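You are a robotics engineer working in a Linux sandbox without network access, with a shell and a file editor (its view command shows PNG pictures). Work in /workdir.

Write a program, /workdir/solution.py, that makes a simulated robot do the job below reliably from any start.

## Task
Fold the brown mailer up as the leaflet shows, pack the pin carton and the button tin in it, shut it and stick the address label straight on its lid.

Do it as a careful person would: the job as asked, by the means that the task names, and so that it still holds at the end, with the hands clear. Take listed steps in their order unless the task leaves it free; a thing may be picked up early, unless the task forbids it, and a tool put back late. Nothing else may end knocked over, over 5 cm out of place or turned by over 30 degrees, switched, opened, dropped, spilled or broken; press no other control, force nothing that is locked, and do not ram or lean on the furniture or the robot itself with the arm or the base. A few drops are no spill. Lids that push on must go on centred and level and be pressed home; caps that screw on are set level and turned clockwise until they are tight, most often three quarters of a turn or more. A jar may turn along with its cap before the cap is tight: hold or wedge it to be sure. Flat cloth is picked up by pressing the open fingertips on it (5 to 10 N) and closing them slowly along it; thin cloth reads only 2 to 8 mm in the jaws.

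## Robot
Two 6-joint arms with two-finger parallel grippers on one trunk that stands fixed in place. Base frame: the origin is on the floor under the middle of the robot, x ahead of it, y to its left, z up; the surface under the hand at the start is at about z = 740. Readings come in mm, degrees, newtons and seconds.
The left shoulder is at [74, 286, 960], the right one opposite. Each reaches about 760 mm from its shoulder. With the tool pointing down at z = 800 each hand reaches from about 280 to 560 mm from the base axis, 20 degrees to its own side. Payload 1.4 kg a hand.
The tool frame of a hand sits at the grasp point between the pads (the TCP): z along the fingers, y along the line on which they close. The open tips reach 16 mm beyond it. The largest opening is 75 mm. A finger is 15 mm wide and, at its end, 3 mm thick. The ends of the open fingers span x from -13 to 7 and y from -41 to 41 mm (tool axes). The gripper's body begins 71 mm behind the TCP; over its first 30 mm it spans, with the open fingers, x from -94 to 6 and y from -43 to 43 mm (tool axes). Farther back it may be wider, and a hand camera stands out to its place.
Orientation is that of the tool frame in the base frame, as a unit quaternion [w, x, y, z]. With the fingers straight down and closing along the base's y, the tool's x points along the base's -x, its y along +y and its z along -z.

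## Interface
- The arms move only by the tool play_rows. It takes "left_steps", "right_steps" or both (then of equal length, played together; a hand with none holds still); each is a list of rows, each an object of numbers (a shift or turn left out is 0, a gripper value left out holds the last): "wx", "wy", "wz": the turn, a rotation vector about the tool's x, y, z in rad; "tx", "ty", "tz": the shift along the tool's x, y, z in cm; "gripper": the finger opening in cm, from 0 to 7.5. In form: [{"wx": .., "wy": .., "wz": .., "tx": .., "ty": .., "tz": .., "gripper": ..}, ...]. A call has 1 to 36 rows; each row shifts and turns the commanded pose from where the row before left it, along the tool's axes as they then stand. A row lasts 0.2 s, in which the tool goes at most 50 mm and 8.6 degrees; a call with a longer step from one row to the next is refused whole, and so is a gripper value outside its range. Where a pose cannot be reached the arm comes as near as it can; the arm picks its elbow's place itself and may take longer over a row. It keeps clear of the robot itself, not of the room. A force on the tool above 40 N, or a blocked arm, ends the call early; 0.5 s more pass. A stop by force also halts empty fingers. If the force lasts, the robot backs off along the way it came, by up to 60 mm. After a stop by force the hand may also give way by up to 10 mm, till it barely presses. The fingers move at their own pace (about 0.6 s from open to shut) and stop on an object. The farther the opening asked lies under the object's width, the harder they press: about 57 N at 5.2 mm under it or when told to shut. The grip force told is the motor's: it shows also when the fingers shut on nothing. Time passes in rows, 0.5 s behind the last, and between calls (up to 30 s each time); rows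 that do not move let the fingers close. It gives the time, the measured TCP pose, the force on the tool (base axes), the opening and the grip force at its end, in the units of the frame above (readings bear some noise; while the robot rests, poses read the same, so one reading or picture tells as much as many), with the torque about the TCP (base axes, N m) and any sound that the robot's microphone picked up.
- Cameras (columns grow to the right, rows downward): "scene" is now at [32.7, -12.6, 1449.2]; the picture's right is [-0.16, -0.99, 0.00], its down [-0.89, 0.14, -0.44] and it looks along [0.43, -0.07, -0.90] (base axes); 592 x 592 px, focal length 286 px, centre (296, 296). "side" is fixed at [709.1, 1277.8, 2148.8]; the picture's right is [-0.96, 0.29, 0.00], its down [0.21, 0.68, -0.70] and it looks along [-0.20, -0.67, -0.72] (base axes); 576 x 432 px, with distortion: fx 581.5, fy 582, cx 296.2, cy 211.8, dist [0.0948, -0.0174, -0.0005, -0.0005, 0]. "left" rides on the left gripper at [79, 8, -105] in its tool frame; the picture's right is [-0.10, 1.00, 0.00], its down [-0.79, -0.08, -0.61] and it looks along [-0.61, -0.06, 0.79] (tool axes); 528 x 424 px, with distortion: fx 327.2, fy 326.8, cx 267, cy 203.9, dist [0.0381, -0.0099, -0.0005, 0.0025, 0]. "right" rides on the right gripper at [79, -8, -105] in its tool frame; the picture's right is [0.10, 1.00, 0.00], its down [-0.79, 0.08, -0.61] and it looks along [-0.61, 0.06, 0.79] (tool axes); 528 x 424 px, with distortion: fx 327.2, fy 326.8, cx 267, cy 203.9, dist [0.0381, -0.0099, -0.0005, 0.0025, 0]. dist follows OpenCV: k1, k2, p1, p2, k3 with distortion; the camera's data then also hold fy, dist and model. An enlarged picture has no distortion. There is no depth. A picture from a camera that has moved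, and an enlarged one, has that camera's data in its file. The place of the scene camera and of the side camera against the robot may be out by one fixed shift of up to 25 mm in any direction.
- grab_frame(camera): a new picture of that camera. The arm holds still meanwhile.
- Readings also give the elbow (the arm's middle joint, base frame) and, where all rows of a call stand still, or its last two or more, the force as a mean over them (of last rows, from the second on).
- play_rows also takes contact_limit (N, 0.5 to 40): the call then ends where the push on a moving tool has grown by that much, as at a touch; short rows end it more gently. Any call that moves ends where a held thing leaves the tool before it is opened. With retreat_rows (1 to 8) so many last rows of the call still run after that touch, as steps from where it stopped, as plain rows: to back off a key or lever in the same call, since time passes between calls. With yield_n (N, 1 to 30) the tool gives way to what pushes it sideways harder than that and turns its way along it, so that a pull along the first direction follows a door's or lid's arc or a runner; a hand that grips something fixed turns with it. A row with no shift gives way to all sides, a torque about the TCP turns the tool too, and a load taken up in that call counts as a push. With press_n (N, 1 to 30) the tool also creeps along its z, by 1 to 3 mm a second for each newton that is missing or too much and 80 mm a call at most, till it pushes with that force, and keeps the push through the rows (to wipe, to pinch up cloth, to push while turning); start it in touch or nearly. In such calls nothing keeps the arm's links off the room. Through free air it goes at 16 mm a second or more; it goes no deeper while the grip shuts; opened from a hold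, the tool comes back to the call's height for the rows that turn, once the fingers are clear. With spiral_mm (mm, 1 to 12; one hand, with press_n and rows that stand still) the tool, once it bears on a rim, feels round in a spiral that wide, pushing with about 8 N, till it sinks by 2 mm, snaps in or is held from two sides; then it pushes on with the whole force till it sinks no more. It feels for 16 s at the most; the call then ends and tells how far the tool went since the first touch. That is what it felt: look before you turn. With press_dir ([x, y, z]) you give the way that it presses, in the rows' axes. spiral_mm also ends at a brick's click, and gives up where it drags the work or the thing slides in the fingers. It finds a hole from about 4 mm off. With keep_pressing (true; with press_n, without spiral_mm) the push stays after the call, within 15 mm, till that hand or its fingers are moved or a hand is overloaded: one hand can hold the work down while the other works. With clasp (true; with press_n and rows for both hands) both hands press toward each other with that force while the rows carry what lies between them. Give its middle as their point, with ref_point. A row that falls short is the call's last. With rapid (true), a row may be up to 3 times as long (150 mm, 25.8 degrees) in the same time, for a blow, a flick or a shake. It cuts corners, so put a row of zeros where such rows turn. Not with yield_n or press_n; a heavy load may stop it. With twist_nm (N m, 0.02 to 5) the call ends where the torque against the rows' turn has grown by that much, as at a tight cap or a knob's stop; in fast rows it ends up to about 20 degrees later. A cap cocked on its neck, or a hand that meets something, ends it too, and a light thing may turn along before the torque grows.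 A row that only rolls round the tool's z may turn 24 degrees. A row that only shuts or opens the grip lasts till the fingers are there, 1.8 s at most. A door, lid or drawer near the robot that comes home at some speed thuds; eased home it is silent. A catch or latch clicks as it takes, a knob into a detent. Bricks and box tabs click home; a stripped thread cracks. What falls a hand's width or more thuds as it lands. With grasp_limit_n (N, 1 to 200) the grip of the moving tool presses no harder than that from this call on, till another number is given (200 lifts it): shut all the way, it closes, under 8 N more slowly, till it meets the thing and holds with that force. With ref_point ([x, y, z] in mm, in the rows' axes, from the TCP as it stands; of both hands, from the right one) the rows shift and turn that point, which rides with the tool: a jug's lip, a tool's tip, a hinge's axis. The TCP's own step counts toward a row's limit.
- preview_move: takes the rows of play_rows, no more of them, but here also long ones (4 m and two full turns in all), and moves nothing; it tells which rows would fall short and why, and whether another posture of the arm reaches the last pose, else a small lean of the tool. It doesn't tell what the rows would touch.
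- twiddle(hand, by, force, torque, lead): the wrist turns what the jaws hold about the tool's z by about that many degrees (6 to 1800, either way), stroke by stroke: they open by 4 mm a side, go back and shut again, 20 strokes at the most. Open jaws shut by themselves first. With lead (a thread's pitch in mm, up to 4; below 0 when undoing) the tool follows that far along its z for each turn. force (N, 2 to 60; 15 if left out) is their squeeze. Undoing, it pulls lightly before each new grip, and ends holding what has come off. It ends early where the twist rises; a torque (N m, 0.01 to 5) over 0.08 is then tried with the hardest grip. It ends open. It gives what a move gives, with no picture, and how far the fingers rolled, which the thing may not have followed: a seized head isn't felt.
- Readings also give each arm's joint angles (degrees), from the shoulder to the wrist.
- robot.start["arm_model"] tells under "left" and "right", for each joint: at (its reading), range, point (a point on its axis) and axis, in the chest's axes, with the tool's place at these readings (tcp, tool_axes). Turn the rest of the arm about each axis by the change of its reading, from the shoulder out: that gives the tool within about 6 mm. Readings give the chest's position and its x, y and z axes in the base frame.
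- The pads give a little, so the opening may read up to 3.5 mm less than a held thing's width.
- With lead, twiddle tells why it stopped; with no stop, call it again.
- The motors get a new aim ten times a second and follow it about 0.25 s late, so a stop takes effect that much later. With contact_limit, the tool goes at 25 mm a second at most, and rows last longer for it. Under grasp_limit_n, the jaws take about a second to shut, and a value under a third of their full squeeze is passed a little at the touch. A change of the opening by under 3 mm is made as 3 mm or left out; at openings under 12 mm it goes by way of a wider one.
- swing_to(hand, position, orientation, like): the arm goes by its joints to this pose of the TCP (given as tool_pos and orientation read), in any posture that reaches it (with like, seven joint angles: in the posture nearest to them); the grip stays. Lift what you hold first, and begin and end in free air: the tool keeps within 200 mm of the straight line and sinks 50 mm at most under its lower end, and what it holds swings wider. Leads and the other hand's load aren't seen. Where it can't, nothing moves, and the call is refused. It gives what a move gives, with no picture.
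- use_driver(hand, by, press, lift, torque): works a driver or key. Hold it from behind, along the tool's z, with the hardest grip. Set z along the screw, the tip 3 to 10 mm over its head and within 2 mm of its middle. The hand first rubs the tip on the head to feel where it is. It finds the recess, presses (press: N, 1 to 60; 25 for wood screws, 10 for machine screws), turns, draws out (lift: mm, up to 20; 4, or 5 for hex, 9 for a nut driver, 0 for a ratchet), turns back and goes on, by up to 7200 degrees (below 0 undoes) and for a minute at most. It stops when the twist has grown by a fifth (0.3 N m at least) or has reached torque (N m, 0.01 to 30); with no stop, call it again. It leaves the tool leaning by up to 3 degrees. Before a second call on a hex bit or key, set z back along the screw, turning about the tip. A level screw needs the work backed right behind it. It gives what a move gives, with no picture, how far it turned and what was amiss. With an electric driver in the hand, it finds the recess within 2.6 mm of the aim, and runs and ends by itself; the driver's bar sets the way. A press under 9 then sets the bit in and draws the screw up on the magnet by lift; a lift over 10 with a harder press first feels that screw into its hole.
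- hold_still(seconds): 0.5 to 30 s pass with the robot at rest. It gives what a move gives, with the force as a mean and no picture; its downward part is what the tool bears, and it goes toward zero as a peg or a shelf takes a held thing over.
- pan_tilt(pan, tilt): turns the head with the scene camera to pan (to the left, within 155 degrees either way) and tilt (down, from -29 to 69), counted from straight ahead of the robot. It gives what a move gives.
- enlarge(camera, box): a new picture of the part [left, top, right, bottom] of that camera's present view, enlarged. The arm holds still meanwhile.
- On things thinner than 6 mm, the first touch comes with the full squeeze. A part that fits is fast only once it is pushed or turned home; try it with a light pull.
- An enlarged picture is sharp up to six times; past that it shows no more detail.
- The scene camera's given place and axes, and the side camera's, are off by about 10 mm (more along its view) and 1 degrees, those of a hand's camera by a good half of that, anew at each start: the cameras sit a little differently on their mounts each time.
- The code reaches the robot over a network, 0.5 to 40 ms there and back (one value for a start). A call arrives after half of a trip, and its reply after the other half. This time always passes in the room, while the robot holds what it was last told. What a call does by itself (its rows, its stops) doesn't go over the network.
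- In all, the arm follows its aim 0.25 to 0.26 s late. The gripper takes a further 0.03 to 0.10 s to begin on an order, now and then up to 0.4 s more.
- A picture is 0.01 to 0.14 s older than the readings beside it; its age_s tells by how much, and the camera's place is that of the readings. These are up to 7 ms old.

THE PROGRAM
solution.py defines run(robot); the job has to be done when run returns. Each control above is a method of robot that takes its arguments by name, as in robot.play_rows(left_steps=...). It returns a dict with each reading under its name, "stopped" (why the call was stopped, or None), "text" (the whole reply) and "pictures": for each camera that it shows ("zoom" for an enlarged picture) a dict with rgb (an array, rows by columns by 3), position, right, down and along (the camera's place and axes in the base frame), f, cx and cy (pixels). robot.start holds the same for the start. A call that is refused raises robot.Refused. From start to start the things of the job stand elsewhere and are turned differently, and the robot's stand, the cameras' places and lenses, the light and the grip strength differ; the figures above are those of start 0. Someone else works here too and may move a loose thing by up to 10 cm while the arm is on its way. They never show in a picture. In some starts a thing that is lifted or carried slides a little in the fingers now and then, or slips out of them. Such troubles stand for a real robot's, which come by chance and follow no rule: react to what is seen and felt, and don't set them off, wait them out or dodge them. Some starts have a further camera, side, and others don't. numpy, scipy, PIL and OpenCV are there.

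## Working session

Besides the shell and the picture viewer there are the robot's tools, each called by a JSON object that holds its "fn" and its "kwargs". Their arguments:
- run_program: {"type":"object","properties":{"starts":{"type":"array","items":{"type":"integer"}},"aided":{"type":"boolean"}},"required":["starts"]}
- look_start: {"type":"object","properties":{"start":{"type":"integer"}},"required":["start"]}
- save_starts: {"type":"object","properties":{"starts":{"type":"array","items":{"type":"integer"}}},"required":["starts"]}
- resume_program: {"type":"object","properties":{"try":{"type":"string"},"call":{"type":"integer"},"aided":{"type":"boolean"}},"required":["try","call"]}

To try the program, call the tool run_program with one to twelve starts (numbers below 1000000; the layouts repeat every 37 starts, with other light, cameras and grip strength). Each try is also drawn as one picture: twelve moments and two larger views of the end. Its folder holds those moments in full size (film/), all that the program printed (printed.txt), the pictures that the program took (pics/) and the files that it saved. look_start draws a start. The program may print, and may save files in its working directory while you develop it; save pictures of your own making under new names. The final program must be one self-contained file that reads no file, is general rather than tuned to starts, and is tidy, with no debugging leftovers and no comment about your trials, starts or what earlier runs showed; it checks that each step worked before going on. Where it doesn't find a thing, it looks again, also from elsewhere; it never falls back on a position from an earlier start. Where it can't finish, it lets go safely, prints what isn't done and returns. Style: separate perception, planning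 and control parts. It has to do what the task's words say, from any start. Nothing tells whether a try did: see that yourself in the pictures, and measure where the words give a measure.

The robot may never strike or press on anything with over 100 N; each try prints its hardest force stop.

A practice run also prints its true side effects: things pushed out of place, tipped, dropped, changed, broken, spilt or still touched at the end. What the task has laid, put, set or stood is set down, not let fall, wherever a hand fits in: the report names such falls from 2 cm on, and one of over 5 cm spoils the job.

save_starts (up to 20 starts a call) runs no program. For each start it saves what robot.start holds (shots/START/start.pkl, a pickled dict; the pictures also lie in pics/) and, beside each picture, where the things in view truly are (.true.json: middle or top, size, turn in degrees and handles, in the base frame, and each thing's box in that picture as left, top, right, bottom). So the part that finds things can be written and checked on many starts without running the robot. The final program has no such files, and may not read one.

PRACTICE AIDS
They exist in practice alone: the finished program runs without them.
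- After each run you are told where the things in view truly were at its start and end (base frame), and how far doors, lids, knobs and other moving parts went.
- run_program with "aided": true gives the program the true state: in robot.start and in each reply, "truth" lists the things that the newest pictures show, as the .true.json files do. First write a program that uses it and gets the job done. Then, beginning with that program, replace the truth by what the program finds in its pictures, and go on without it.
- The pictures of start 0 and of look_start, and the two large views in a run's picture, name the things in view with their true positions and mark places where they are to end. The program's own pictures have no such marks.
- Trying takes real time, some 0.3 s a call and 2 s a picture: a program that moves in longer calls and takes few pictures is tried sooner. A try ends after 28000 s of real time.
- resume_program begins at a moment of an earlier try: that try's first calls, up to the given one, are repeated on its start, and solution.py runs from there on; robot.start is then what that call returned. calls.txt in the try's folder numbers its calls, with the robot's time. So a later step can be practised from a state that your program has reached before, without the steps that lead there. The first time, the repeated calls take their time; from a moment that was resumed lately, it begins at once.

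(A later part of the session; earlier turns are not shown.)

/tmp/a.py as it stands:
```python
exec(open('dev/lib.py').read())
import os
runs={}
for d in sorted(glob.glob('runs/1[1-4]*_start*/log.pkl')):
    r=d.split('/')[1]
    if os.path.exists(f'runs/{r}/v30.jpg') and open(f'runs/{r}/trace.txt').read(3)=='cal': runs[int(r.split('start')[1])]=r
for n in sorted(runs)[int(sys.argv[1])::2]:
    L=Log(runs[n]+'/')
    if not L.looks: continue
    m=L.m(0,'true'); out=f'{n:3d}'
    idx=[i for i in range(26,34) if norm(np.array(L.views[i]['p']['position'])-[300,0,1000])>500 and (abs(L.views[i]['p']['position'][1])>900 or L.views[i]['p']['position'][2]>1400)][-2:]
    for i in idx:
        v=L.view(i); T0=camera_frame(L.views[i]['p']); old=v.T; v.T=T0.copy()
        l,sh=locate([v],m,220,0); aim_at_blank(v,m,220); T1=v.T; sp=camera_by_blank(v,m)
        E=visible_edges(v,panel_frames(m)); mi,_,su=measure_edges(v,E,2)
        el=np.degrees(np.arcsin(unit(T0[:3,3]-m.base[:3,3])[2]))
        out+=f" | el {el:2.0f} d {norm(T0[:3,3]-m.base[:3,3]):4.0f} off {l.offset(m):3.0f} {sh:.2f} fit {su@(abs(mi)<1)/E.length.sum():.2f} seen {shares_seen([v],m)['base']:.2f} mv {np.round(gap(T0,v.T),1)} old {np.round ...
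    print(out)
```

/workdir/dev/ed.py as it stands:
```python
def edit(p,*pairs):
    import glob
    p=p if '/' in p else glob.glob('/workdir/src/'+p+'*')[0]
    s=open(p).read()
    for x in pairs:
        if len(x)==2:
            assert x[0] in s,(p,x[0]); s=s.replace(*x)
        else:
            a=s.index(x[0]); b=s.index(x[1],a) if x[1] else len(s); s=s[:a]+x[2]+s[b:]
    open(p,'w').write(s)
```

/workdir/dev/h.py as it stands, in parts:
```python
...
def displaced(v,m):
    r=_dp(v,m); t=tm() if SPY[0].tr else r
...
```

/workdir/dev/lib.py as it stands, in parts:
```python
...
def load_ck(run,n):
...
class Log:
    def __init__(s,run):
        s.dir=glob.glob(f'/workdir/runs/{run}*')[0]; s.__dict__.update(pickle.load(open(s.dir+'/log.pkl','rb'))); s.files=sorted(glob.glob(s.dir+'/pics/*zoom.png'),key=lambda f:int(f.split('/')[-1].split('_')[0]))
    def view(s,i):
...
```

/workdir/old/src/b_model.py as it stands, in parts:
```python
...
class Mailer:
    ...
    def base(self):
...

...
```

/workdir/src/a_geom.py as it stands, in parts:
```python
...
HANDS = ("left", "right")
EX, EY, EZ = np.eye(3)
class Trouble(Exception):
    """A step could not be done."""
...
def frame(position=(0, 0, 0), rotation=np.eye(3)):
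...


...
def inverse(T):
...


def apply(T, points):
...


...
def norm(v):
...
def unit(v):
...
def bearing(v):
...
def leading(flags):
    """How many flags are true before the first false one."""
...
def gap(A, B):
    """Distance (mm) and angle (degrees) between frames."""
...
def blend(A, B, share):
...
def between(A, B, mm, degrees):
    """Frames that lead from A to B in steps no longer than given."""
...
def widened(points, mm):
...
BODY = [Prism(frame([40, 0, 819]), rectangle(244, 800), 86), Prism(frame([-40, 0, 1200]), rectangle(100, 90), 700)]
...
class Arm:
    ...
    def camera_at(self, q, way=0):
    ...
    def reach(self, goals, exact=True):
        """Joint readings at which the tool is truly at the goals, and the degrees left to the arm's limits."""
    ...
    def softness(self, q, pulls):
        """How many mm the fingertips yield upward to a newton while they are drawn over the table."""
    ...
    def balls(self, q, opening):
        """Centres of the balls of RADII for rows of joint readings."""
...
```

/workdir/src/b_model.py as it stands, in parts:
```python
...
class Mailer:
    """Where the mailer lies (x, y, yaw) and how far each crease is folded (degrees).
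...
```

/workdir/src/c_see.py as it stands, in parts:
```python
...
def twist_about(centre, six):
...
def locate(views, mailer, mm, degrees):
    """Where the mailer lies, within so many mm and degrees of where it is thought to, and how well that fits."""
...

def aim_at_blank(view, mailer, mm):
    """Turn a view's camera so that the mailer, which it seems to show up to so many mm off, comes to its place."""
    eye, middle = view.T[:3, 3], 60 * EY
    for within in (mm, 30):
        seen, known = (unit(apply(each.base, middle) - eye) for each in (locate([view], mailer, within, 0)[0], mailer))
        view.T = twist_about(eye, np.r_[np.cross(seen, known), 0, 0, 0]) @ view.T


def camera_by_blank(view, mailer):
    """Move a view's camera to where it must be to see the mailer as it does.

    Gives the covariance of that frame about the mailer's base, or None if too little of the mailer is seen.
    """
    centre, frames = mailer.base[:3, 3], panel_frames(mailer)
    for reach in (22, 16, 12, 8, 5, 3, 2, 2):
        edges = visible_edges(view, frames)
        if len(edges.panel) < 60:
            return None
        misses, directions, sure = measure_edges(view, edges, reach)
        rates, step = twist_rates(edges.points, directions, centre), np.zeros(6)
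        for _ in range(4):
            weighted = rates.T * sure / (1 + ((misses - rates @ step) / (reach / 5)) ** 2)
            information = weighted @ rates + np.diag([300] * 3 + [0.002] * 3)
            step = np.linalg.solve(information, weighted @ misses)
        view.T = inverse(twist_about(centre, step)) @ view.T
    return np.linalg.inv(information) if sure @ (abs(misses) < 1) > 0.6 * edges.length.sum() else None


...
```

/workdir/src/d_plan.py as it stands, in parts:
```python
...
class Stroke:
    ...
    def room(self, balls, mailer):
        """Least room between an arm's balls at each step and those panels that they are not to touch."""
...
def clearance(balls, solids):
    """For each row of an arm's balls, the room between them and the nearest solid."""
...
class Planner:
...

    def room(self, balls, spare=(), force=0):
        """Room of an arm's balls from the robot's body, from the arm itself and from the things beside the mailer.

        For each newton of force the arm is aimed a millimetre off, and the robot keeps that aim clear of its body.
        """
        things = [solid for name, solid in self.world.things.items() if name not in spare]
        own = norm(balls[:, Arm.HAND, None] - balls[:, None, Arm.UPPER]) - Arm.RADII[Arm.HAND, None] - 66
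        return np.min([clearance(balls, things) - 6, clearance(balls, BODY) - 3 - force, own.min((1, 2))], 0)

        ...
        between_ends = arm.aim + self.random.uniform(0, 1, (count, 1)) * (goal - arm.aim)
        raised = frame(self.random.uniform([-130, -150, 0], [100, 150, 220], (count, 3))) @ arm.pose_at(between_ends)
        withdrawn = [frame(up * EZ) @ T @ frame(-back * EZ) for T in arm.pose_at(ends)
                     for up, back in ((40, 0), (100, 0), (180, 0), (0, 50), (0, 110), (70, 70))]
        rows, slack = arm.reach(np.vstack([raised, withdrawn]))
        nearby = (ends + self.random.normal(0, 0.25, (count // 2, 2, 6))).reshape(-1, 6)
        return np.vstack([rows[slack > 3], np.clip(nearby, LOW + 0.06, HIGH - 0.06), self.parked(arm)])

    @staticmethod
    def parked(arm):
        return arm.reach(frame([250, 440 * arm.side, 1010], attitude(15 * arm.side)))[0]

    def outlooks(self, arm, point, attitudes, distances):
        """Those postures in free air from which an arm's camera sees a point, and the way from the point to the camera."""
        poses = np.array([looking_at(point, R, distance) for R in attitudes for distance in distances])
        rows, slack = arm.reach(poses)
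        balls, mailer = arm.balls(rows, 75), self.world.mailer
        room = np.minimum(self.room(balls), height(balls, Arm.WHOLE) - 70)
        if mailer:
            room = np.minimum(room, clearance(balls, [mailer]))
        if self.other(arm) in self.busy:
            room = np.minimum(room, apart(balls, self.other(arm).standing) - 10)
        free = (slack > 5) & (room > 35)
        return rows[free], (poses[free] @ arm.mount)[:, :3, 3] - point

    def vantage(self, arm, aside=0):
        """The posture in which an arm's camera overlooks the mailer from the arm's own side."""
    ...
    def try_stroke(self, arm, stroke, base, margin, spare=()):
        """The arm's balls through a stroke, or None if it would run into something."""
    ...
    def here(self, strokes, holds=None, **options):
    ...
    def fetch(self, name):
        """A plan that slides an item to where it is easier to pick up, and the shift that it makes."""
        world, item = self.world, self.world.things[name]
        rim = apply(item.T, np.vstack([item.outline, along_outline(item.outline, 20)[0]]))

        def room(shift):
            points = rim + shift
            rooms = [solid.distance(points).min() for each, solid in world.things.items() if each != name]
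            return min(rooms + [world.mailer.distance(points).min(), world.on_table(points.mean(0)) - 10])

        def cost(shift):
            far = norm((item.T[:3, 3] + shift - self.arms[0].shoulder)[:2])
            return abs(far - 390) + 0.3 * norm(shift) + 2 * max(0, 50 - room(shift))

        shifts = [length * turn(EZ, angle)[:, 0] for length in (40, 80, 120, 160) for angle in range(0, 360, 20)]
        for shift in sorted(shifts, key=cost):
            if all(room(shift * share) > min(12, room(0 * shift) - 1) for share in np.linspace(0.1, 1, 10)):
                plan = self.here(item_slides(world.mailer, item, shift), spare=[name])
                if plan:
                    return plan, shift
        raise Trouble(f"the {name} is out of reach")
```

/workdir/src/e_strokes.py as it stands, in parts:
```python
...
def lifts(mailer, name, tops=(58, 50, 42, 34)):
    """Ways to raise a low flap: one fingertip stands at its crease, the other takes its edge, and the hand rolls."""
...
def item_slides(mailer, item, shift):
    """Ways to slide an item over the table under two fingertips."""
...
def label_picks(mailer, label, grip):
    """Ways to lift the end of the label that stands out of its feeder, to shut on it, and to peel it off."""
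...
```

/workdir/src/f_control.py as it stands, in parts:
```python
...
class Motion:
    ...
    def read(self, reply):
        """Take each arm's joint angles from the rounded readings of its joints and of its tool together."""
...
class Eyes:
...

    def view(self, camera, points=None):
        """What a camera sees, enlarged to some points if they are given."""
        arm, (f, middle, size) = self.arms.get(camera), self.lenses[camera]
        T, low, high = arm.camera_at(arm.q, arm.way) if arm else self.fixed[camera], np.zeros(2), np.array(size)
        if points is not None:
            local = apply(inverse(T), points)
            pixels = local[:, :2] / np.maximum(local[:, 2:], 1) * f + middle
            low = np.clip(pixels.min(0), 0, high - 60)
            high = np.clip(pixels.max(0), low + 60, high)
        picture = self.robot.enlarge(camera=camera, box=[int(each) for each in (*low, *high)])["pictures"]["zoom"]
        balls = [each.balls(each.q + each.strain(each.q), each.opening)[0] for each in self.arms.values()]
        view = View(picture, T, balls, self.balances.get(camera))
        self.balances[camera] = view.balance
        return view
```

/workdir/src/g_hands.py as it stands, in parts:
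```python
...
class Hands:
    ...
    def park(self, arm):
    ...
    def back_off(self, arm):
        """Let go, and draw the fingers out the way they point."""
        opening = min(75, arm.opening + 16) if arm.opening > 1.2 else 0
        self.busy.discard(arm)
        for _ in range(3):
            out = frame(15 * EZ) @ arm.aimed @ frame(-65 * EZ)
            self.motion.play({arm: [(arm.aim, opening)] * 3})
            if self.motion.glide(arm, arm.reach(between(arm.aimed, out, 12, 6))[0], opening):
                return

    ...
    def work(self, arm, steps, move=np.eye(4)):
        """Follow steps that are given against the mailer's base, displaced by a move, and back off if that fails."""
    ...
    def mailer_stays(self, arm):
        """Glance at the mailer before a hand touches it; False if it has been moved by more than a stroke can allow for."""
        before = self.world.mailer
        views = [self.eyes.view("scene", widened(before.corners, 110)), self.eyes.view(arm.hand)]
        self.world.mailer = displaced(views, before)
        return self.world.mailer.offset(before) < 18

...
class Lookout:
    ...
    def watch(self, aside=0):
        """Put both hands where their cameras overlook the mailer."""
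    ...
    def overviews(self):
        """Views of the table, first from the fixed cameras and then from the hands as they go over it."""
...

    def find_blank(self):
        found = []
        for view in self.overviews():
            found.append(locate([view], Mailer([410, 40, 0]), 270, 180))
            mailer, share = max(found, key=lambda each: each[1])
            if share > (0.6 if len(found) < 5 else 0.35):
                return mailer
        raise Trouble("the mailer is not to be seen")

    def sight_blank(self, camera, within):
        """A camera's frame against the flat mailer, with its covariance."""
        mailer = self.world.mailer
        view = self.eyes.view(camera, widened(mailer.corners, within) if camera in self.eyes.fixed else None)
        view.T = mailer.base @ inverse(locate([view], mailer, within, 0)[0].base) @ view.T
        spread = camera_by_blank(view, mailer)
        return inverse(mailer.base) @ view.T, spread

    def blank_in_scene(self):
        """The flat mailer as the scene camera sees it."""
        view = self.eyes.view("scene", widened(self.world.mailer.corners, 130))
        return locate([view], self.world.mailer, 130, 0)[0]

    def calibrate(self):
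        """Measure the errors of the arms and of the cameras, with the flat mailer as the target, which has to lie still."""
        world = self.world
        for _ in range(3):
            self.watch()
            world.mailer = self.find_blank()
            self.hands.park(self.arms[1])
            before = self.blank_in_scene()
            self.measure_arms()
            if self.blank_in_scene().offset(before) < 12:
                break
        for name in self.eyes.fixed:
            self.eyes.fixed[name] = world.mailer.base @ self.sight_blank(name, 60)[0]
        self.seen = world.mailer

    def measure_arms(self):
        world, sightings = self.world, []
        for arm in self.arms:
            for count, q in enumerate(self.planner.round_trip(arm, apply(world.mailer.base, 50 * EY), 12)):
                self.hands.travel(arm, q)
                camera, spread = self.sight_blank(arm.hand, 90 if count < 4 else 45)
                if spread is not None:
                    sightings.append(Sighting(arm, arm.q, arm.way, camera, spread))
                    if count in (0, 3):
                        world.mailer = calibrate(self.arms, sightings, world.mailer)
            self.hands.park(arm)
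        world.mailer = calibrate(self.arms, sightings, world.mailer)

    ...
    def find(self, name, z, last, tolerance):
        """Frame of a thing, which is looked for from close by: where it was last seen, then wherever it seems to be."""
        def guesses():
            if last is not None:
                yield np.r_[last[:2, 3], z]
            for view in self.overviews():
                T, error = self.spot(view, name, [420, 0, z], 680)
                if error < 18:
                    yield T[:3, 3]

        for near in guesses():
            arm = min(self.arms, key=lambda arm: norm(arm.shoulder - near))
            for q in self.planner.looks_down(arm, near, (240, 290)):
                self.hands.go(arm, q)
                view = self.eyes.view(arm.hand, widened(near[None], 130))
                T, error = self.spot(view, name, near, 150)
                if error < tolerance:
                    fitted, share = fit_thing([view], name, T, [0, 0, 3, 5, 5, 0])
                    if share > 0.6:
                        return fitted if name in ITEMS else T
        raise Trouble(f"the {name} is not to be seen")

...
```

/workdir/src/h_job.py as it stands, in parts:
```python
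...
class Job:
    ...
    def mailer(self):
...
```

```bash
cd /workdir && sed -i "s#s.dir=glob.glob(f'/workdir/runs/{run}\*')\[0\]#s.dir=sorted(glob.glob(f'/workdir/runs/{run}*'))[0]#" dev/lib.py && sed -i "s#Log(runs\[n\]+'/')#Log(runs[n])#" /tmp/a.py; (python3 /tmp/a.py 0 > /tmp/o0 & python3 /tmp/a.py 1 > /tmp/o1; wait); sort -n /tmp/o0 /tmp/o1 | sed 's/  */ /g'
```

```text
 0 | el 58 d 833 off 39 0.98 fit 1.00 seen 0.95 mv [10.1 2.3] old [10.8 2.2] | el 44 d 2023 off 53 0.98 fit 1.00 seen 0.92 mv [15.9 1.1] old [19.9 1. ]
 1 | el 58 d 836 off 39 0.99 fit 1.00 seen 0.95 mv [29.8 1. ] old [29.7 1. ] | el 53 d 1746 off 23 0.83 fit 0.99 seen 0.91 mv [19.6 0.7] old [21.7 0.6]
 2 | el 21 d 2083 off 55 0.97 fit 0.99 seen 0.93 mv [36. 0.6] old [36.4 0.6] | el 25 d 1449 off 30 0.96 fit 0.99 seen 0.93 mv [21.9 0.5] old [23.3 0.5]
 3 | el 61 d 822 off 4 0.95 fit 1.00 seen 0.93 mv [7.7 0.7] old [7.6 0.8] | el 56 d 1763 off 2 0.95 fit 1.00 seen 0.94 mv [23.4 0.4] old [20.5 0.3]
 4 | el 61 d 806 off 11 0.90 fit 0.99 seen 0.92 mv [24. 1.6] old [22.5 1.5] | el 21 d 1851 off 33 0.95 fit 0.97 seen 0.91 mv [8.5 0.8] old [8. 0.7]
 5 | el 64 d 788 off 32 0.92 fit 0.85 seen 0.78 mv [11.7 1.8] old [10.3 1.6] | el 15 d 1888 off 17 0.89 fit 0.94 seen 0.87 mv [23.7 0.4] old [22.4 0.4]
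 6 | el 61 d 809 off 16 0.99 fit 1.00 seen 0.93 mv [42.2 0.7] old [41.3 0.7] | el 40 d 1419 off 35 0.70 fit 0.97 seen 0.94 mv [20. 0.3] old [20.2 0.3]
 7 | el 54 d 886 off 23 0.97 fit 1.00 seen 0.94 mv [15.1 0.8] old [16. 0.9] | el 45 d 1663 off 33 0.98 fit 1.00 seen 0.94 mv [25.8 0.7] old [26.1 0.7]
 8 | el 63 d 788 off 11 0.76 fit 0.77 seen 0.73 mv [26.4 1.5] old [26.7 1.5] | el 21 d 4126 off 65 0.38 fit 0.55 seen 0.52 mv [37.5 1.3] old [34. 1.3]
 9 | el 63 d 804 off 10 0.99 fit 1.00 seen 0.95 mv [36.4 1. ] old [35.5 1. ] | el 17 d 1668 off 44 0.75 fit 0.91 seen 0.86 mv [17.4 1.5] old [19.1 1.5]
 10 | el 67 d 769 off 15 0.59 fit 0.63 seen 0.61 mv [18.3 0.6] old [0. 0.] | el 67 d 769 off 19 0.59 fit 0.63 seen 0.62 mv [19.1 0.6] old [0. 0.]
 11 | el 58 d 839 off 19 0.98 fit 0.99 seen 0.91 mv [22.8 1.1] old [21. 1.1] | el 29 d 1626 off 26 0.99 fit 0.99 seen 0.94 mv [19. 0.7] old [15.5 0.7]
 12 | el 63 d 798 off 2 0.96 fit 1.00 seen 0.94 mv [7.3 1.1] old [5.8 1. ] | el 14 d 4057 off 59 0.59 fit 0.80 seen 0.76 mv [20.5 0.3] old [25.1 0.4]
 13 | el 71 d 748 off 29 0.78 fit 0.75 seen 0.73 mv [11.3 1.2] old [9.9 1.3] | el 22 d 3451 off 89 0.69 fit 0.76 seen 0.72 mv [29.7 0.5] old [15.7 0.6]
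 14 | el 55 d 877 off 20 0.98 fit 1.00 seen 0.93 mv [9. 1.6] old [6.8 1.4] | el 51 d 1778 off 24 0.98 fit 1.00 seen 0.93 mv [10.6 0.7] old [9.6 0.7]
 15 | el 65 d 783 off 20 0.98 fit 0.97 seen 0.94 mv [12. 0.9] old [11. 0.9] | el 24 d 3048 off 21 0.67 fit 0.81 seen 0.78 mv [22.4 0.8] old [19.9 0.8]
 16 | el 63 d 790 off 27 0.85 fit 0.79 seen 0.75 mv [21.1 0.4] old [20.8 0.4] | el 16 d 2480 off 36 0.15 fit 0.59 seen 0.54 mv [14.1 0.5] old [15.6 0.5]
 17 | el 55 d 879 off 12 1.00 fit 0.99 seen 0.93 mv [47.5 0.9] old [47.5 0.8] | el 29 d 2372 off 17 0.97 fit 0.99 seen 0.94 mv [18.8 0.6] old [18.3 0.6]
 19 | el 58 d 835 off 16 0.99 fit 1.00 seen 0.92 mv [20.1 0.7] old [19.7 0.6] | el 16 d 1759 off 53 0.77 fit 0.96 seen 0.90 mv [18.6 0.6] old [16.2 0.8]
 20 | el 20 d 1569 off 54 0.98 fit 0.97 seen 0.91 mv [21.7 0.5] old [21.5 0.4] | el 17 d 2389 off 56 0.69 fit 0.76 seen 0.67 mv [26.6 0.6] old [31.6 0.7]
 21 | el 56 d 868 off 17 0.99 fit 0.99 seen 0.93 mv [31. 1.3] old [30.8 1.3] | el 19 d 1731 off 17 0.76 fit 0.96 seen 0.90 mv [16.9 0.9] old [16.6 0.9]
 22 | el 55 d 871 off 39 1.00 fit 0.99 seen 0.94 mv [27.4 0.8] old [27.1 0.9] | el 29 d 2048 off 44 0.99 fit 0.99 seen 0.93 mv [21.2 0.5] old [15.8 0.5]
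 23 | el 58 d 876 off 19 0.95 fit 0.99 seen 0.92 mv [15.2 0.9] old [14.8 0.9] | el 18 d 2111 off 104 0.97 fit 0.95 seen 0.90 mv [14.5 0.7] old [19.4 0.6]
 24 | el 60 d 832 off 7 0.96 fit 1.00 seen 0.93 mv [12.4 0.7] old [14.1 0.9] | el 30 d 1772 off 46 0.86 fit 0.99 seen 0.91 mv [21.7 0.8] old [22.8 0.8]
 25 | el 60 d 815 off 31 0.98 fit 1.00 seen 0.94 mv [13.3 1.3] old [13.7 1.3] | el 17 d 3934 off 114 0.68 fit 0.75 seen 0.72 mv [18.4 0.4] old [11.3 0.4]
 26 | el 58 d 848 off 20 0.98 fit 1.00 seen 0.92 mv [7.5 1. ] old [8. 0.9] | el 14 d 2138 off 37 0.93 fit 0.97 seen 0.91 mv [20.8 0.8] old [20.2 0.8]
 27 | el 59 d 832 off 8 0.98 fit 0.99 seen 0.92 mv [15.7 0.4] old [14.5 0.4] | el 25 d 1590 off 24 0.82 fit 0.98 seen 0.92 mv [4.8 0.6] old [7. 0.7]
 28 | el 65 d 809 off 19 0.97 fit 1.00 seen 0.93 mv [12.8 0.6] old [13.5 0.6] | el 22 d 3721 off 130 0.98 fit 0.99 seen 0.88 mv [10.1 0.8] old [15.3 0.7]
 29 | el 28 d 1186 off 64 0.98 fit 0.99 seen 0.94 mv [12.5 1.7] old [13.3 1.7] | el 33 d 2483 off 12 0.72 fit 0.97 seen 0.91 mv [31.9 0.7] old [28.2 0.6]
 30 | el 60 d 834 off 11 0.92 fit 1.00 seen 0.93 mv [9.8 0.5] old [7.2 0.6] | el 45 d 2052 off 30 0.95 fit 0.99 seen 0.93 mv [15.6 0.6] old [22.3 0.6]
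 31 | el 58 d 838 off 27 1.00 fit 1.00 seen 0.92 mv [10.4 1.2] old [12.8 1.2] | el 23 d 1602 off 32 0.97 fit 0.98 seen 0.91 mv [22.1 0.5] old [22.2 0.5]
 32 | el 62 d 807 off 28 0.85 fit 0.90 seen 0.85 mv [19.7 1.3] old [20.4 1.2] | el 21 d 2865 off 63 0.73 fit 0.93 seen 0.87 mv [13.4 1.2] old [13. 1.1]
 33 | el 58 d 848 off 15 0.95 fit 0.98 seen 0.94 mv [8.2 1.2] old [7.9 1.2] | el 18 d 1575 off 120 1.00 fit 0.98 seen 0.92 mv [18.3 0.9] old [19.3 0.8]
 34 | el 68 d 762 off 10 0.93 fit 1.00 seen 0.94 mv [5.8 0.9] old [5.6 1. ] | el 37 d 1436 off 25 0.16 fit 0.73 seen 0.82 mv [0. 0.6] old [40.3 2. ]
 35 | el 56 d 869 off 27 0.99 fit 1.00 seen 0.92 mv [13.7 1.1] old [11.9 1.2] | el 36 d 1287 off 30 0.93 fit 0.95 seen 0.91 mv [13.5 0.9] old [15. 0.9]
 36 | el 55 d 865 off 31 0.99 fit 0.99 seen 0.92 mv [12.5 0.9] old [13.3 0.9] | el 44 d 2066 off 15 0.86 fit 0.86 seen 0.80 mv [21.8 0.9] old [27.8 0.9]
 37 | el 58 d 833 off 16 0.98 fit 1.00 seen 0.95 mv [8.8 0.7] old [8.1 0.8] | el 21 d 1752 off 24 0.95 fit 0.97 seen 0.90 mv [15.3 0.8] old [14.7 0.7]
 38 | el 58 d 837 off 28 0.99 fit 1.00 seen 0.94 mv [22.6 1.1] old [22.8 1.1] | el 34 d 2502 off 77 0.94 fit 0.99 seen 0.91 mv [34.2 0.8] old [34.7 0.8]
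 40 | el 62 d 827 off 16 0.97 fit 0.99 seen 0.92 mv [20.8 0.8] old [17.8 0.8] | el 38 d 1712 off 43 0.98 fit 0.98 seen 0.93 mv [15.3 0.9] old [11.2 0.9]
 45 | el 63 d 788 off 17 0.71 fit 0.77 seen 0.73 mv [7.7 0.9] old [6.6 0.9] | el 22 d 1620 off 53 0.94 fit 0.84 seen 0.85 mv [22.7 0.7] old [22.5 0.7]
 53 | el 63 d 789 off 36 0.81 fit 0.79 seen 0.74 mv [29.8 0.8] old [29. 0.8] | el 15 d 2293 off 164 0.98 fit 0.89 seen 0.84 mv [25. 0.9] old [444.8 10.5]
 59 | el 55 d 871 off 11 0.95 fit 0.99 seen 0.93 mv [12.5 1.5] old [10.5 1.5] | el 39 d 1712 off 6 0.98 fit 0.99 seen 0.93 mv [27.8 0.8] old [25.9 0.8]
 68 | el 58 d 839 off 20 0.99 fit 0.99 seen 0.93 mv [12.6 1.1] old [12.9 0.8] | el 27 d 1765 off 27 0.97 fit 0.99 seen 0.94 mv [20.8 0.4] old [21.5 0.4]
 71 | el 69 d 765 off 22 0.89 fit 1.00 seen 0.93 mv [7.3 1. ] old [7.9 1. ] | el 49 d 1847 off 40 0.93 fit 1.00 seen 0.92 mv [15.2 0.7] old [16.9 0.7]
```

```bash
cd /workdir && sed -n '/^JOINTS/,$p' src/a_geom.py; grep -n "TABLE_FRICTION" src/b_model.py src/a_geom.py
```

```text
JOINTS = [0, 1, 3, 4, 5, 6]
LOW, HIGH = np.radians([[-148, -88, 2, -88, 2, -118], [173, 118, 175, 88, 178, 118]])
SHOULDER = np.array([60, -300, 960.0])
UPPER_ARM, FOREARM, CRANK = 264.0, np.hypot(245, 60), np.arctan2(60, 245)
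BODY = [Prism(frame([40, 0, 819]), rectangle(244, 800), 86), Prism(frame([-40, 0, 1200]), rectangle(100, 90), 700)]
TIP = np.array([0, 0, 16.0])


def attitude(heading, pitch=0, roll=0):
    """Tool rotation: fingers down with the body towards heading, tipped forward, rolled about the heading."""
    return turn(EZ, heading) @ turn(EX, roll) @ turn(EY, -pitch) @ np.diag([-1.0, 1, -1])


def tool_at(point, rotation, tip=TIP):
    """Tool frame that puts a point of the tool at a point."""
    return frame(point - rotation @ tip, rotation)


def looking_at(point, rotation, distance):
    """Tool frame in which the hand's camera sees a point from a distance, clear of the fingers."""
    return tool_at(point, rotation, np.array([80 - distance * sind(23), 0, distance * cosd(23) - 105]))


def tool_frame(reply, hand):
    w, x, y, z = reply[hand + "_orientation"]
    return frame(reply[hand + "_tool_pos"], Rotation.from_quat([x, y, z, w]).as_matrix())


def camera_frame(picture):
    axes = np.c_[picture["right"], picture["down"], picture["along"]]
    return frame(picture["position"], Rotation.from_matrix(axes).as_matrix())


def linkage(q, side):
    """Tool frames of joint angles, and a point on and the direction of each joint's axis."""
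    q1, q2, q3, q4, q5, q6 = np.moveaxis(q, -1, 0)[..., None]
    out, across = np.cos(q1) * EX + np.sin(q1) * EY, np.cos(q1) * EY - np.sin(q1) * EX

    def leaning(angle):
        return np.cos(angle) * EZ + np.sin(angle) * out

    shoulder = SHOULDER + 20 * out
    elbow = shoulder + UPPER_ARM * leaning(q2)
    cuff = elbow + FOREARM * leaning(q2 + q3 - CRANK)
    ahead, below = leaning(q2 + q3 + q4), leaning(q2 + q3 + q4 + np.pi / 2)
    wrist = cuff + 74 * ahead
    z = np.sin(q5) * ahead + np.cos(q5) * across
    x = np.cos(q6) * below + np.sin(q6) * np.cross(z, below)
    mirror = np.array([1, -side, 1.0])
    T = frame((wrist + 166.3 * z + 44 * x) * mirror,
              np.stack([x * mirror, np.cross(z * mirror, x * mirror), z * mirror], -1))
    points = np.stack([SHOULDER + 0 * out, shoulder, elbow, cuff, wrist - 39.5 * below, wrist + 35.3 * z], -2)
    axes = np.stack([EZ + 0 * out, across, across, across, below, z], -2)
    return T, points * mirror, axes * mirror * -side


def joint_angles(T, side):
    """Joint angles of tool frames, and how many degrees they keep from the arm's limits."""
    mirror = np.array([1, -side, 1.0])
    x, z = T[..., :3, 0] * mirror, T[..., :3, 2] * mirror
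    wrist = T[..., :3, 3] * mirror - 166.3 * z - 44 * x - SHOULDER
    q1 = np.arctan2(wrist[..., 1], wrist[..., 0])
    c, s = np.cos(q1), np.sin(q1)
    dip = np.arctan2(-z[..., 2], z[..., 0] * c + z[..., 1] * s)
    q5 = np.arccos(np.clip(z[..., 1] * c - z[..., 0] * s, -1, 1))
    below = -np.stack([np.sin(dip) * c, np.sin(dip) * s, np.cos(dip)], -1)
    q6 = np.arctan2((np.cross(z, below) * x).sum(-1), (below * x).sum(-1))
    out, up = norm(wrist[..., :2]) - 20 - 74 * np.cos(dip), wrist[..., 2] + 74 * np.sin(dip)
    bend = np.arccos(np.clip((out ** 2 + up ** 2 - UPPER_ARM ** 2 - FOREARM ** 2) / (2 * UPPER_ARM * FOREARM), -1, 1))
    q2 = np.arctan2(out, up) - np.arctan2(FOREARM * np.sin(bend), UPPER_ARM + FOREARM * np.cos(bend))
    q = np.stack([q1, q2, bend + CRANK, dip - q2 - bend - CRANK + np.pi / 2, q5, q6], -1)
    return q, np.degrees(np.minimum(np.minimum(q - LOW, HIGH - q).min(-1), bend - 0.3))


class Arm:
    """One arm: where its tool truly is for given joint readings, as far as that has been measured."""

    PLAY = np.radians([0.09, 0.07, 0.02, 0.03, 0.08, 0.08])
    FLEX = np.radians([0, 0.081, -0.022, 0.313, 0.176, 0])
    WRIST_PLAY = np.radians([0, 0, 0, 0.15, 0, 0])
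    GAIN = np.radians([0.12, -0.28, 0.07, 0.1, -0.21, 0.03])
    GIVE = np.radians([0.19, 0.2, 0.16, 5, 5, 6.4]) / 1000  # how far each joint yields to a torque of 1 N mm
    MIDDLE = np.radians([40, 35, 75, 60, 90, 0])
    LEAN = about(1000 * EZ, EY, -0.8)
    WEIGHTS = np.triu(np.ones((6, 5)), -1) * np.array([1.47, 0.98, 0.47, 0.4, 0.7]) * 9.81e-3

    # Balls (x, y, z, radius) in the tool frame that stand for one shut finger and for the rest of the hand.
    FINGER = np.array([(x, radius, z, radius) for z, radius, back, count in
                       ((14, 2, -6, 2), (4, 3, -14, 3), (-7, 4, -23, 3), (-20, 6.5, -33, 3), (-36, 10, -45, 3),
                        (-56, 14, -58, 3)) for x in np.linspace(back, 7 - radius, count)])
    PALM = np.array([(x, y, -80, 11) for x in (-85, -58, -30, -3) for y in (-34, 0, 34)]
                    + [(-44, 0, -125, 36), (15, 0, -122, 12), (45, 0, -118, 12), (84, 0, -112, 25)], float)
    RADII = np.r_[FINGER[:, 3].repeat(2), PALM[:, 3], 36, 42, 50, 45, 50, 50, 50, 50, 50, 45]
    TIPS, FINGERS, BEHIND_FINGERS, HAND, BEHIND_HAND, UPPER, WHOLE = np.s_[:4, :34, 34:, :50, 50:, 56:, :]
    FEW = [0, 34, 36, 43, 45, 49, 51, 52]
    PARTS = np.s_[0:34:2, 1:34:2, 34:47, 47:50, 50:52, 52:57, 56:]  # fingers, palm, camera, wrist, forearm, upper arm

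    def __init__(self, start, hand):
        self.hand = hand
        self.side = 1 if hand == "left" else -1
        self.shoulder = SHOULDER * [1, -self.side, 1]
        self.offsets, self.mount_error, self.shift = np.zeros(6), np.zeros(6), np.zeros(3)
        self.mount = inverse(tool_frame(start, hand)) @ camera_frame(start["pictures"][hand])
        self.q = joint_angles(tool_frame(start, hand), self.side)[0]
        self.aim = self.q.copy()
        self.way = np.zeros(6)
        self.opening = start[hand + "_gripper_width"]

    def strain(self, q):
        """How far the joints lie from their readings through the gears' error and the arm's weight."""
        T, points, axes = linkage(q, self.side)
        hand = (T @ [-40, 0, -90, 1])[..., None, :3]
        centres = np.concatenate([(points[..., 1:4, :] + points[..., 2:5, :]) / 2, points[..., 5:, :], hand], -2)
        levers = self.WEIGHTS @ centres - self.WEIGHTS.sum(1)[:, None] * points
        load = levers[..., 0] * axes[..., 1] - levers[..., 1] * axes[..., 0]
        return self.FLEX * load + self.WRIST_PLAY * np.tanh(load / 0.05) + self.GAIN * (q - self.MIDDLE)

    def pose_at(self, q, way=0):
        true = q + self.strain(q) - self.PLAY * way + self.offsets
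        return frame(self.shift) @ self.LEAN @ linkage(true, self.side)[0]

    def camera_at(self, q, way=0):
        return self.pose_at(q, way) @ self.mount @ small_frame(self.mount_error)

    @property
    def pose(self):
        return self.pose_at(self.q, self.way)

    @property
    def aimed(self):
        return self.pose_at(self.aim)

    @property
    def standing(self):
        return self.balls(self.aim, self.opening)[0]

    def reach(self, goals, exact=True):
        """Joint readings at which the tool is truly at the goals, and the degrees left to the arm's limits."""
        q = joint_angles(inverse(frame(self.shift) @ self.LEAN) @ goals, self.side)[0]
        straight = q[..., 2] - CRANK - 0.3
        q = q - self.offsets
        if exact:
            q = q - self.strain(q)
        return q, np.degrees(np.minimum(np.minimum(q - LOW, HIGH - q).min(-1), straight))

    def levers(self, q, foot):
        """How a point of the tool moves with each joint."""
        T, points, axes = linkage(q, self.side)
        return np.cross(axes, (T @ np.r_[foot, 1])[..., None, :3] - points)

    def softness(self, q, pulls):
        """How many mm the fingertips yield upward to a newton while they are drawn over the table."""
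        levers = self.levers(q, TIP)
        return np.einsum("njk,nk,nj,j->n", levers, EZ - TABLE_FRICTION * pulls, levers[..., 2], self.GIVE)

    @classmethod
    def hand_balls(cls, T, opening):
        finger = cls.FINGER[:, :3] + np.broadcast_to(opening, len(T))[:, None, None] / 2 * EY
        palm = np.broadcast_to(cls.PALM[:, :3], (len(T), len(cls.PALM), 3))
        fingers = np.stack([finger, finger * [1, -1, 1]], 2).reshape(len(T), -1, 3)
        return np.concatenate([fingers, palm], 1) @ T[:, :3, :3].transpose(0, 2, 1) + T[:, None, :3, 3]

    def balls(self, q, opening):
        """Centres of the balls of RADII for rows of joint readings."""
        T, points, axes = linkage(np.atleast_2d(q) + self.offsets, self.side)
        shoulder, elbow, cuff, outward = points[:, 1], points[:, 2], points[:, 3], self.side * axes[:, 4]
        wrist, motor = points[:, 4] - 39.5 * outward, points[:, 4] + 26 * outward
        links = [wrist, motor] + [cuff + (elbow - cuff) * i / 4 for i in range(5)]
        links += [elbow + (shoulder - elbow) * i / 3 for i in (1, 2, 3)]
        balls = np.concatenate([self.hand_balls(T, opening), np.stack(links, 1)], 1)
        return apply(frame(self.shift) @ self.LEAN, balls)
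src/b_model.py:6:TABLE_FRICTION = 0.62
src/a_geom.py:322:        return np.einsum("njk,nk,nj,j->n", levers, EZ - TABLE_FRICTION * pulls, levers[..., 2], self.GIVE)
```

```bash
cd /workdir && grep -B8 "^366 t" runs/140_start38/trace.txt | grep "  do"; cat > /tmp/a.py <<'E'
exec(open('dev/lib.py').read())
d=load_ck('140_start38',359); P=d['planner']; W=P.world; P.whim=10
p=P.here(lifts(W.mailer,'front')); a=p.arm; print(a.hand,p.stroke.poses[0][:3,2:].T)
for s in p.stroke.work[-3:]:
    T=W.mailer.base@s.pose
    for up,back in ((15,65),(45,45),(65,15)):
        q,sl=a.reach(between(T,frame(up*EZ)@T@frame(-back*EZ),12,6)); print(up,sl,np.degrees(q[0]),np.degrees(q[-1]), P.room(a.balls(q,50))[[0,-1]], clearance(a.balls(q,50),BODY)[[0,-1]])
E
python3 /tmp/a.py; grep -E "^(369|370|371) " runs/140_start38/calls.txt | cut -c1-400
```

```text
  do l z=[ 0.  0. -1.] at=[-65. -78.  75.] n=14 
left [[  0.3   0.   -0.9]
 [-33.8 -78.2  75.8]]
15 [39.7 37.4 35.1 32.8 30.4 28.  25.5] [ 35.2  48.5  86.   48.3  57.  -37.6] [ 31.2  44.6  78.4  62.5  57.6 -42.4] [50.4 50.4] [53.4 53.4]
45 [39.9 37.8 35.7 33.6 31.4 29.2 26.9 24.6] [ 35.5  48.3  86.2  48.1  56.9 -37.3] [ 32.6  42.7  78.4  63.4  57.3 -40.7] [50.4 50.4] [53.4 53.4]
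65 [40.1 38.1 36.1 34.1 32.  29.9 27.7] [ 35.7  48.1  86.4  47.9  56.9 -37. ] [ 34.7  42.   80.8  60.3  57.  -38.2] [50.4 50.4] [53.4 53.4]
15 [29.6 27.2 24.8 22.3 19.7 17.2 14.5] [ 33.2  54.9  76.7  58.4  52.5 -41.2] [ 28.9  53.1  66.4  73.5  53.6 -46.3] [50.4 50.4] [53.4 53.4]
45 [29.9 27.8 25.6 23.5 21.2 19.  16.6 14.3] [ 33.5  54.6  77.   58.1  52.4 -40.8] [ 30.4  50.6  67.6  73.7  53.2 -44.6] [50.4 50.4] [53.4 53.4]
65 [30.1 28.2 26.3 24.3 22.3 20.2 18.1] [ 33.7  54.3  77.4  57.9  52.4 -40.5] [ 32.7  48.8  71.6  69.9  52.6 -41.8] [50.4 50.4] [53.4 53.4]
15 [18.3 15.7 13.1 10.4  7.6  4.7  1.6] [ 31.4  62.4  65.7  69.7  48.5 -45.2] [ 26.9  63.6  51.3  86.4  50.3 -50.6] [50.4 50.4] [53.4 53.4]
45 [18.5 16.  13.4 10.8  8.1  5.3  2.4] [ 31.6  61.8  66.1  69.5  48.4 -44.9] [ 28.5  59.9  54.5  85.6  49.6 -48.8] [50.4 50.4] [53.4 53.4]
65 [19.1 17.3 15.4 13.5 11.5  9.5  7.3] [ 32.   61.5  66.9  68.9  48.3 -44.5] [ 30.9  56.6  60.8  80.7  48.7 -45.9] [50.4 50.4] [53.4 53.4]
369 972.1 s play_rows
370 973.3 s play_rows
371 976.0 s play_rows
```

```bash
cd /workdir && cat > /tmp/e.py <<'E'
exec(open('dev/ed.py').read())
edit('c_see',('def aim_at_blank(','def camera_by_blank(','''def aim_at_blank(view, mailer, mm):
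    """Turn a view's camera so that the mailer, which it seems to show up to so many mm off, comes to its place."""
    eye = view.T[:3, 3]
    seen, known = (unit(apply(each.base, 60 * EY) - eye) for each in (locate([view], mailer, mm, 0)[0], mailer))
    view.T = twist_about(eye, np.r_[np.cross(seen, known), 0, 0, 0]) @ view.T


'''))
edit('g',('    def find_blank(self):','    def measure_arms(self):','''    def find_blank(self):
        """Find the flat mailer in some overview, and make sure of it with the hands' cameras."""
        world = self.world
        for view in self.overviews():
            guess, share = locate([view], Mailer([410, 40, 0]), 270, 180)
            if share > 0.25:
                world.mailer = guess
                self.watch()
                world.mailer = locate([self.eyes.view(hand) for hand in HANDS], guess, 180, 180)[0]
                self.watch()
                if any(self.sight_blank(hand, 90)[1] is not None for hand in HANDS):
                    return
        raise Trouble("the mailer is not to be seen")

    def sight_blank(self, hand, within):
        """The frame of a hand's camera against the flat mailer, with its covariance."""
        mailer, view = self.world.mailer, self.eyes.view(hand)
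        view.T = mailer.base @ inverse(locate([view], mailer, within, 0)[0].base) @ view.T
        spread = camera_by_blank(view, mailer)
        return inverse(mailer.base) @ view.T, spread

    def aligned(self, camera):
        """A view of a fixed camera, with the frame in which it sees the flat mailer at its place."""
        mailer, T = self.world.mailer, self.eyes.fixed[camera]
        for within in (300, 60):
            view = self.eyes.view(camera, widened(mailer.corners, within), T)
            aim_at_blank(view, mailer, within)
            T = view.T
        camera_by_blank(view, mailer)
        return view

    def calibrate(self):
        """Measure the errors of the arms and of the cameras, with the flat mailer as the target, which has to lie still."""
        def bearings():
            return unit(apply(inverse(self.aligned("scene").T), self.world.mailer.corners))

        self.watch()
        for _ in range(3):
            self.find_blank()
            for arm in self.arms:
                self.hands.park(arm)
            before = bearings()
            self.measure_arms()
            if norm(bearings() - before).max() < 0.003:
                break
        for camera, told in list(self.eyes.fixed.items()):
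            self.eyes.fixed[camera] = self.aligned(camera).T
            far, angle = gap(told, self.eyes.fixed[camera])
            if far > 100 or angle > 6:
                del self.eyes.fixed[camera], self.eyes.lenses[camera]
        self.seen = self.world.mailer

'''),
('''        views = [self.eyes.view("scene", widened(before.corners, 110)), self.eyes.view(arm.hand)]
        self.world.mailer = displaced(views, before)''','''        views = [self.eyes.view(camera, widened(before.corners, 110)) for camera in islice(self.eyes.fixed, 1)]
        self.world.mailer = displaced(views + [self.eyes.view(arm.hand)], before)'''),
('''        """Let go, and draw the fingers out the way they point."""''','''        """Let go, and draw the fingers out."""'''),
('''            out = frame(15 * EZ) @ arm.aimed @ frame(-65 * EZ)
''',''),
('arm.reach(between(arm.aimed, out, 12, 6))[0]','self.planner.way_out(arm)'))
edit('d',('''    @staticmethod
    def parked(arm):''','''    @staticmethod
    def way_out(arm):
        """Rows that draw a hand's fingers out the way they point or, if the arm cannot follow that, more upward."""
        ways = []
        for up, back in ((15, 65), (45, 45), (65, 15), (70, 0)):
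            rows, slack = arm.reach(blend(arm.aimed, frame(up * EZ) @ arm.aimed @ frame(-back * EZ), np.arange(1, 8) / 7))
            ways.append(np.vstack([arm.aim, rows[:leading(slack > -1)]]))
        return max(ways, key=len)

    @staticmethod
    def parked(arm):'''),
('''                plan = self.here(item_slides(world.mailer, item, shift), spare=[name])
''','''                strokes = item_slides(world.mailer, item, shift)
                for stroke in strokes:
                    rows = arm.reach(world.mailer.base @ stroke.poses, exact=False)[0]
                    stroke.merit = 60 * min(arm.softness(rows, np.tile(unit(shift), (len(rows), 1))).min(), 0.8)
                plan = self.here(strokes, spare=[name], arms=[arm])
'''),
('''        world, item = self.world, self.world.things[name]
''','''        world, item = self.world, self.world.things[name]
        arm = self.nearest(item.T[:3, 3])
'''),
('shift - self.arms[0].shoulder','shift - arm.shoulder'),
('''    def room(self, balls, spare=(), force=0):''','''    def nearest(self, point):
        return min(self.arms, key=lambda arm: norm(arm.shoulder - point))

    def room(self, balls, spare=(), force=0):'''))
edit('g',('min(self.arms, key=lambda arm: norm(arm.shoulder - near))','self.planner.nearest(near)'))
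edit('f',('''    def view(self, camera, points=None):
        """What a camera sees, enlarged to some points if they are given."""''','''    def view(self, camera, points=None, T=None):
        """What a camera sees, enlarged to some points if they are given; T is its frame, if that is known better."""'''),
('''        T, low, high = arm.camera_at(arm.q, arm.way) if arm else self.fixed[camera], np.zeros(2), np.array(size)
''','''        low, high = np.zeros(2), np.array(size)
        if T is None:
            T = arm.camera_at(arm.q, arm.way) if arm else self.fixed[camera]
'''))
E
python3 /tmp/e.py; cat > /tmp/a.py <<'E'
exec(open('dev/lib.py').read())
d=load_ck('140_start53',918); P=d['planner']; W=P.world
a=P.arms[0]; it=W.things['button tin']; sh=np.array([160.,0,0])
for s in item_slides(W.mailer,it,sh):
    rows,sl=a.reach(W.mailer.base@s.poses)
    if sl.min()>2: print(s.poses[0][:3,2].round(2),np.round(a.softness(rows,np.tile(unit(sh),(len(rows),1)))[[2,4]]*100),round(sl.min()),P.try_stroke(a,s,W.mailer.base,0,['button tin']) is not None)
p,sh=P.fetch('button tin'); print(p.stroke.poses[0][:3,2],sh,p.stroke.merit)
for run,n in (('140_start45',887),('140_start37',885)):
    d=load_ck(run,n); P=d['planner']; W=P.world; a=P.arms[1]; print(run,W.label[:3,3],bearing(W.label[:3,0]),W.mailer.place)
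    for g in product((0,-15,15,-30,30,-45,45,-60,60),(1,-1)):
        o=''
        for s in label_picks(W.mailer,W.label,g):
            rows,sl=a.reach(W.mailer.base@s.poses,False); b=a.balls(rows,s.openings)
            o+=f' {sl.min():4.0f}/{P.room(b,["feeder"]).min():3.0f}'
        print(g,o)
E
python3 /tmp/a.py
```

```text
[ 0.   0.1 -1. ] [13. 39.] 38 False
[ 0.1  0.4 -0.9] [-35. -13.] 21 False
[ 0.1  0.7 -0.7] [19. 52.] 7 False
[-0.   0.1 -1. ] [10. 36.] 39 False
[-0.1  0.4 -0.9] [-32. -10.] 19 False
[-0.1  0.1 -1. ] [ 3. 30.] 38 True
[-0.3  0.3 -0.9] [-26.  -3.] 22 True
[-0.5  0.4 -0.7] [24. 46.] 8 False
[-0.1  0.  -1. ] [-4. 22.] 37 True
[-0.4  0.1 -0.9] [-8. 21.] 28 True
[-0.7  0.1 -0.7] [52. 82.] 25 True
[-0.1 -0.  -1. ] [-12.  14.] 16 True
[-0.4 -0.1 -0.9] [30. 66.] 6 True
[ 0.1 -0.  -1. ] [ 2. 27.] 9 True
[ 0.1  0.  -1. ] [10. 34.] 34 True
[ 0.4  0.1 -0.9] [-1. 13.] 24 True
[ 0.6  0.2 -0.7] [58. 58.] 7 True
[ 0.1  0.1 -1. ] [14. 39.] 37 True
[ 0.3  0.3 -0.9] [-29.  -9.] 27 True
[ 0.4  0.5 -0.7] [ 3. 30.] 23 True
[-0.7  0.1 -0.7] [160.   0.   0.] 31.339859328413414
140_start45 [ 224.8 -344.   815. ] -68.19858741760254 [450.5 -24.  -90.4]
(0, 1)     9/-60  -19/-55  -61/-52  -61/-61  -60/-55
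(0, -1)    24/-31   19/-59   15/-61   14/-76   15/-62
(-15, 1)   -12/-85  -13/-60  -41/-74  -34/-66   -7/-85
(-15, -1)    12/-50    5/-49    1/-42    1/-53    3/-45
(15, 1)     5/-58  -18/-48  -50/-35  -54/-29  -64/-27
(15, -1)    19/-25   27/-49   29/-43   28/-41   29/-36
(-30, 1)     2/-81   -4/-72   -8/-58   -8/-54   -6/-53
(-30, -1)     1/-77   -4/-54   -8/-63   -8/-72   -8/-73
(30, 1)     5/-37  -14/-36  -37/-31  -58/-23  -57/-19
(30, -1)     9/-18   16/ -7   20/-10   20/ -6   18/ -4
(-45, 1)    10/-87    6/-88    5/-63    5/-57    5/-58
(-45, -1)   -31/-86  -29/-66  -27/-66  -57/-76  -57/-75
(45, 1)     2/-19  -11/-19  -29/-18  -46/-19  -59/-11
(45, -1)    -2/  5    4/  5    7/  3    7/  5    6/  5
(-60, 1)    21/-79   19/-75   19/-82   19/-87   20/-88
(-60, -1)     3/-85  -19/-86  -55/-65  -59/-64  -61/-63
(60, 1)    -8/ -8   -8/ -8  -23/ -8  -37/ -5  -48/ -3
(60, -1)   -13/ 16   -8/ 14   -6/ 13   -6/  8   -7/  8
140_start37 [ 279.3 -444.1  815. ] -59.03624534606934 [414.9 -12.9 -91.1]
(0, 1)   -14/ 19  -37/ 15  -57/ 16  -58/ 18  -61/ 20
(0, -1)    16/ 21   28/ 20   36/ 27   37/ 34   35/ 41
(-15, 1)   -37/-16  -60/-19  -62/-14  -60/-15  -58/-15
(-15, -1)    19/-21   30/-21   29/ -4   28/  1   29/  1
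(15, 1)    -5/ 51  -24/ 46  -43/ 44  -58/ 45  -58/ 43
(15, -1)    -2/ 51    9/ 51   17/ 51   19/ 51   18/ 51
(-30, 1)   -52/-41  -59/-42  -56/-41  -53/-35  -43/-32
(-30, -1)    13/-51   12/-39   11/-27   11/-19   12/-14
(30, 1)   -10/ 51  -16/ 51  -34/ 51  -48/ 51  -59/ 51
(30, -1)   -19/ 51   -9/ 51   -2/ 47    1/ 44    0/ 46
(-45, 1)  -148/-66 -145/-93 -139/-89 -132/-93 -119/-76
(-45, -1)   -14/-60   -6/-52   -7/-45   -6/-40   -4/-36
(45, 1)   -25/ 51  -19/ 51  -27/ 51  -40/ 51  -51/ 51
(45, -1)   -38/ 36  -28/ 34  -22/ 28  -18/ 14  -18/  6
(-60, 1)  -145/-80 -146/-91 -148/-92 -154/-85 -161/-80
(-60, -1)  -163/-55 -162/-92 -150/-87 -165/-91  -72/-75
(60, 1)   -41/ 39  -37/ 47  -33/ 51  -35/ 51  -44/ 51
(60, -1)   -57/  3  -53/  2  -50/ -6  -48/-19  -47/-23
```

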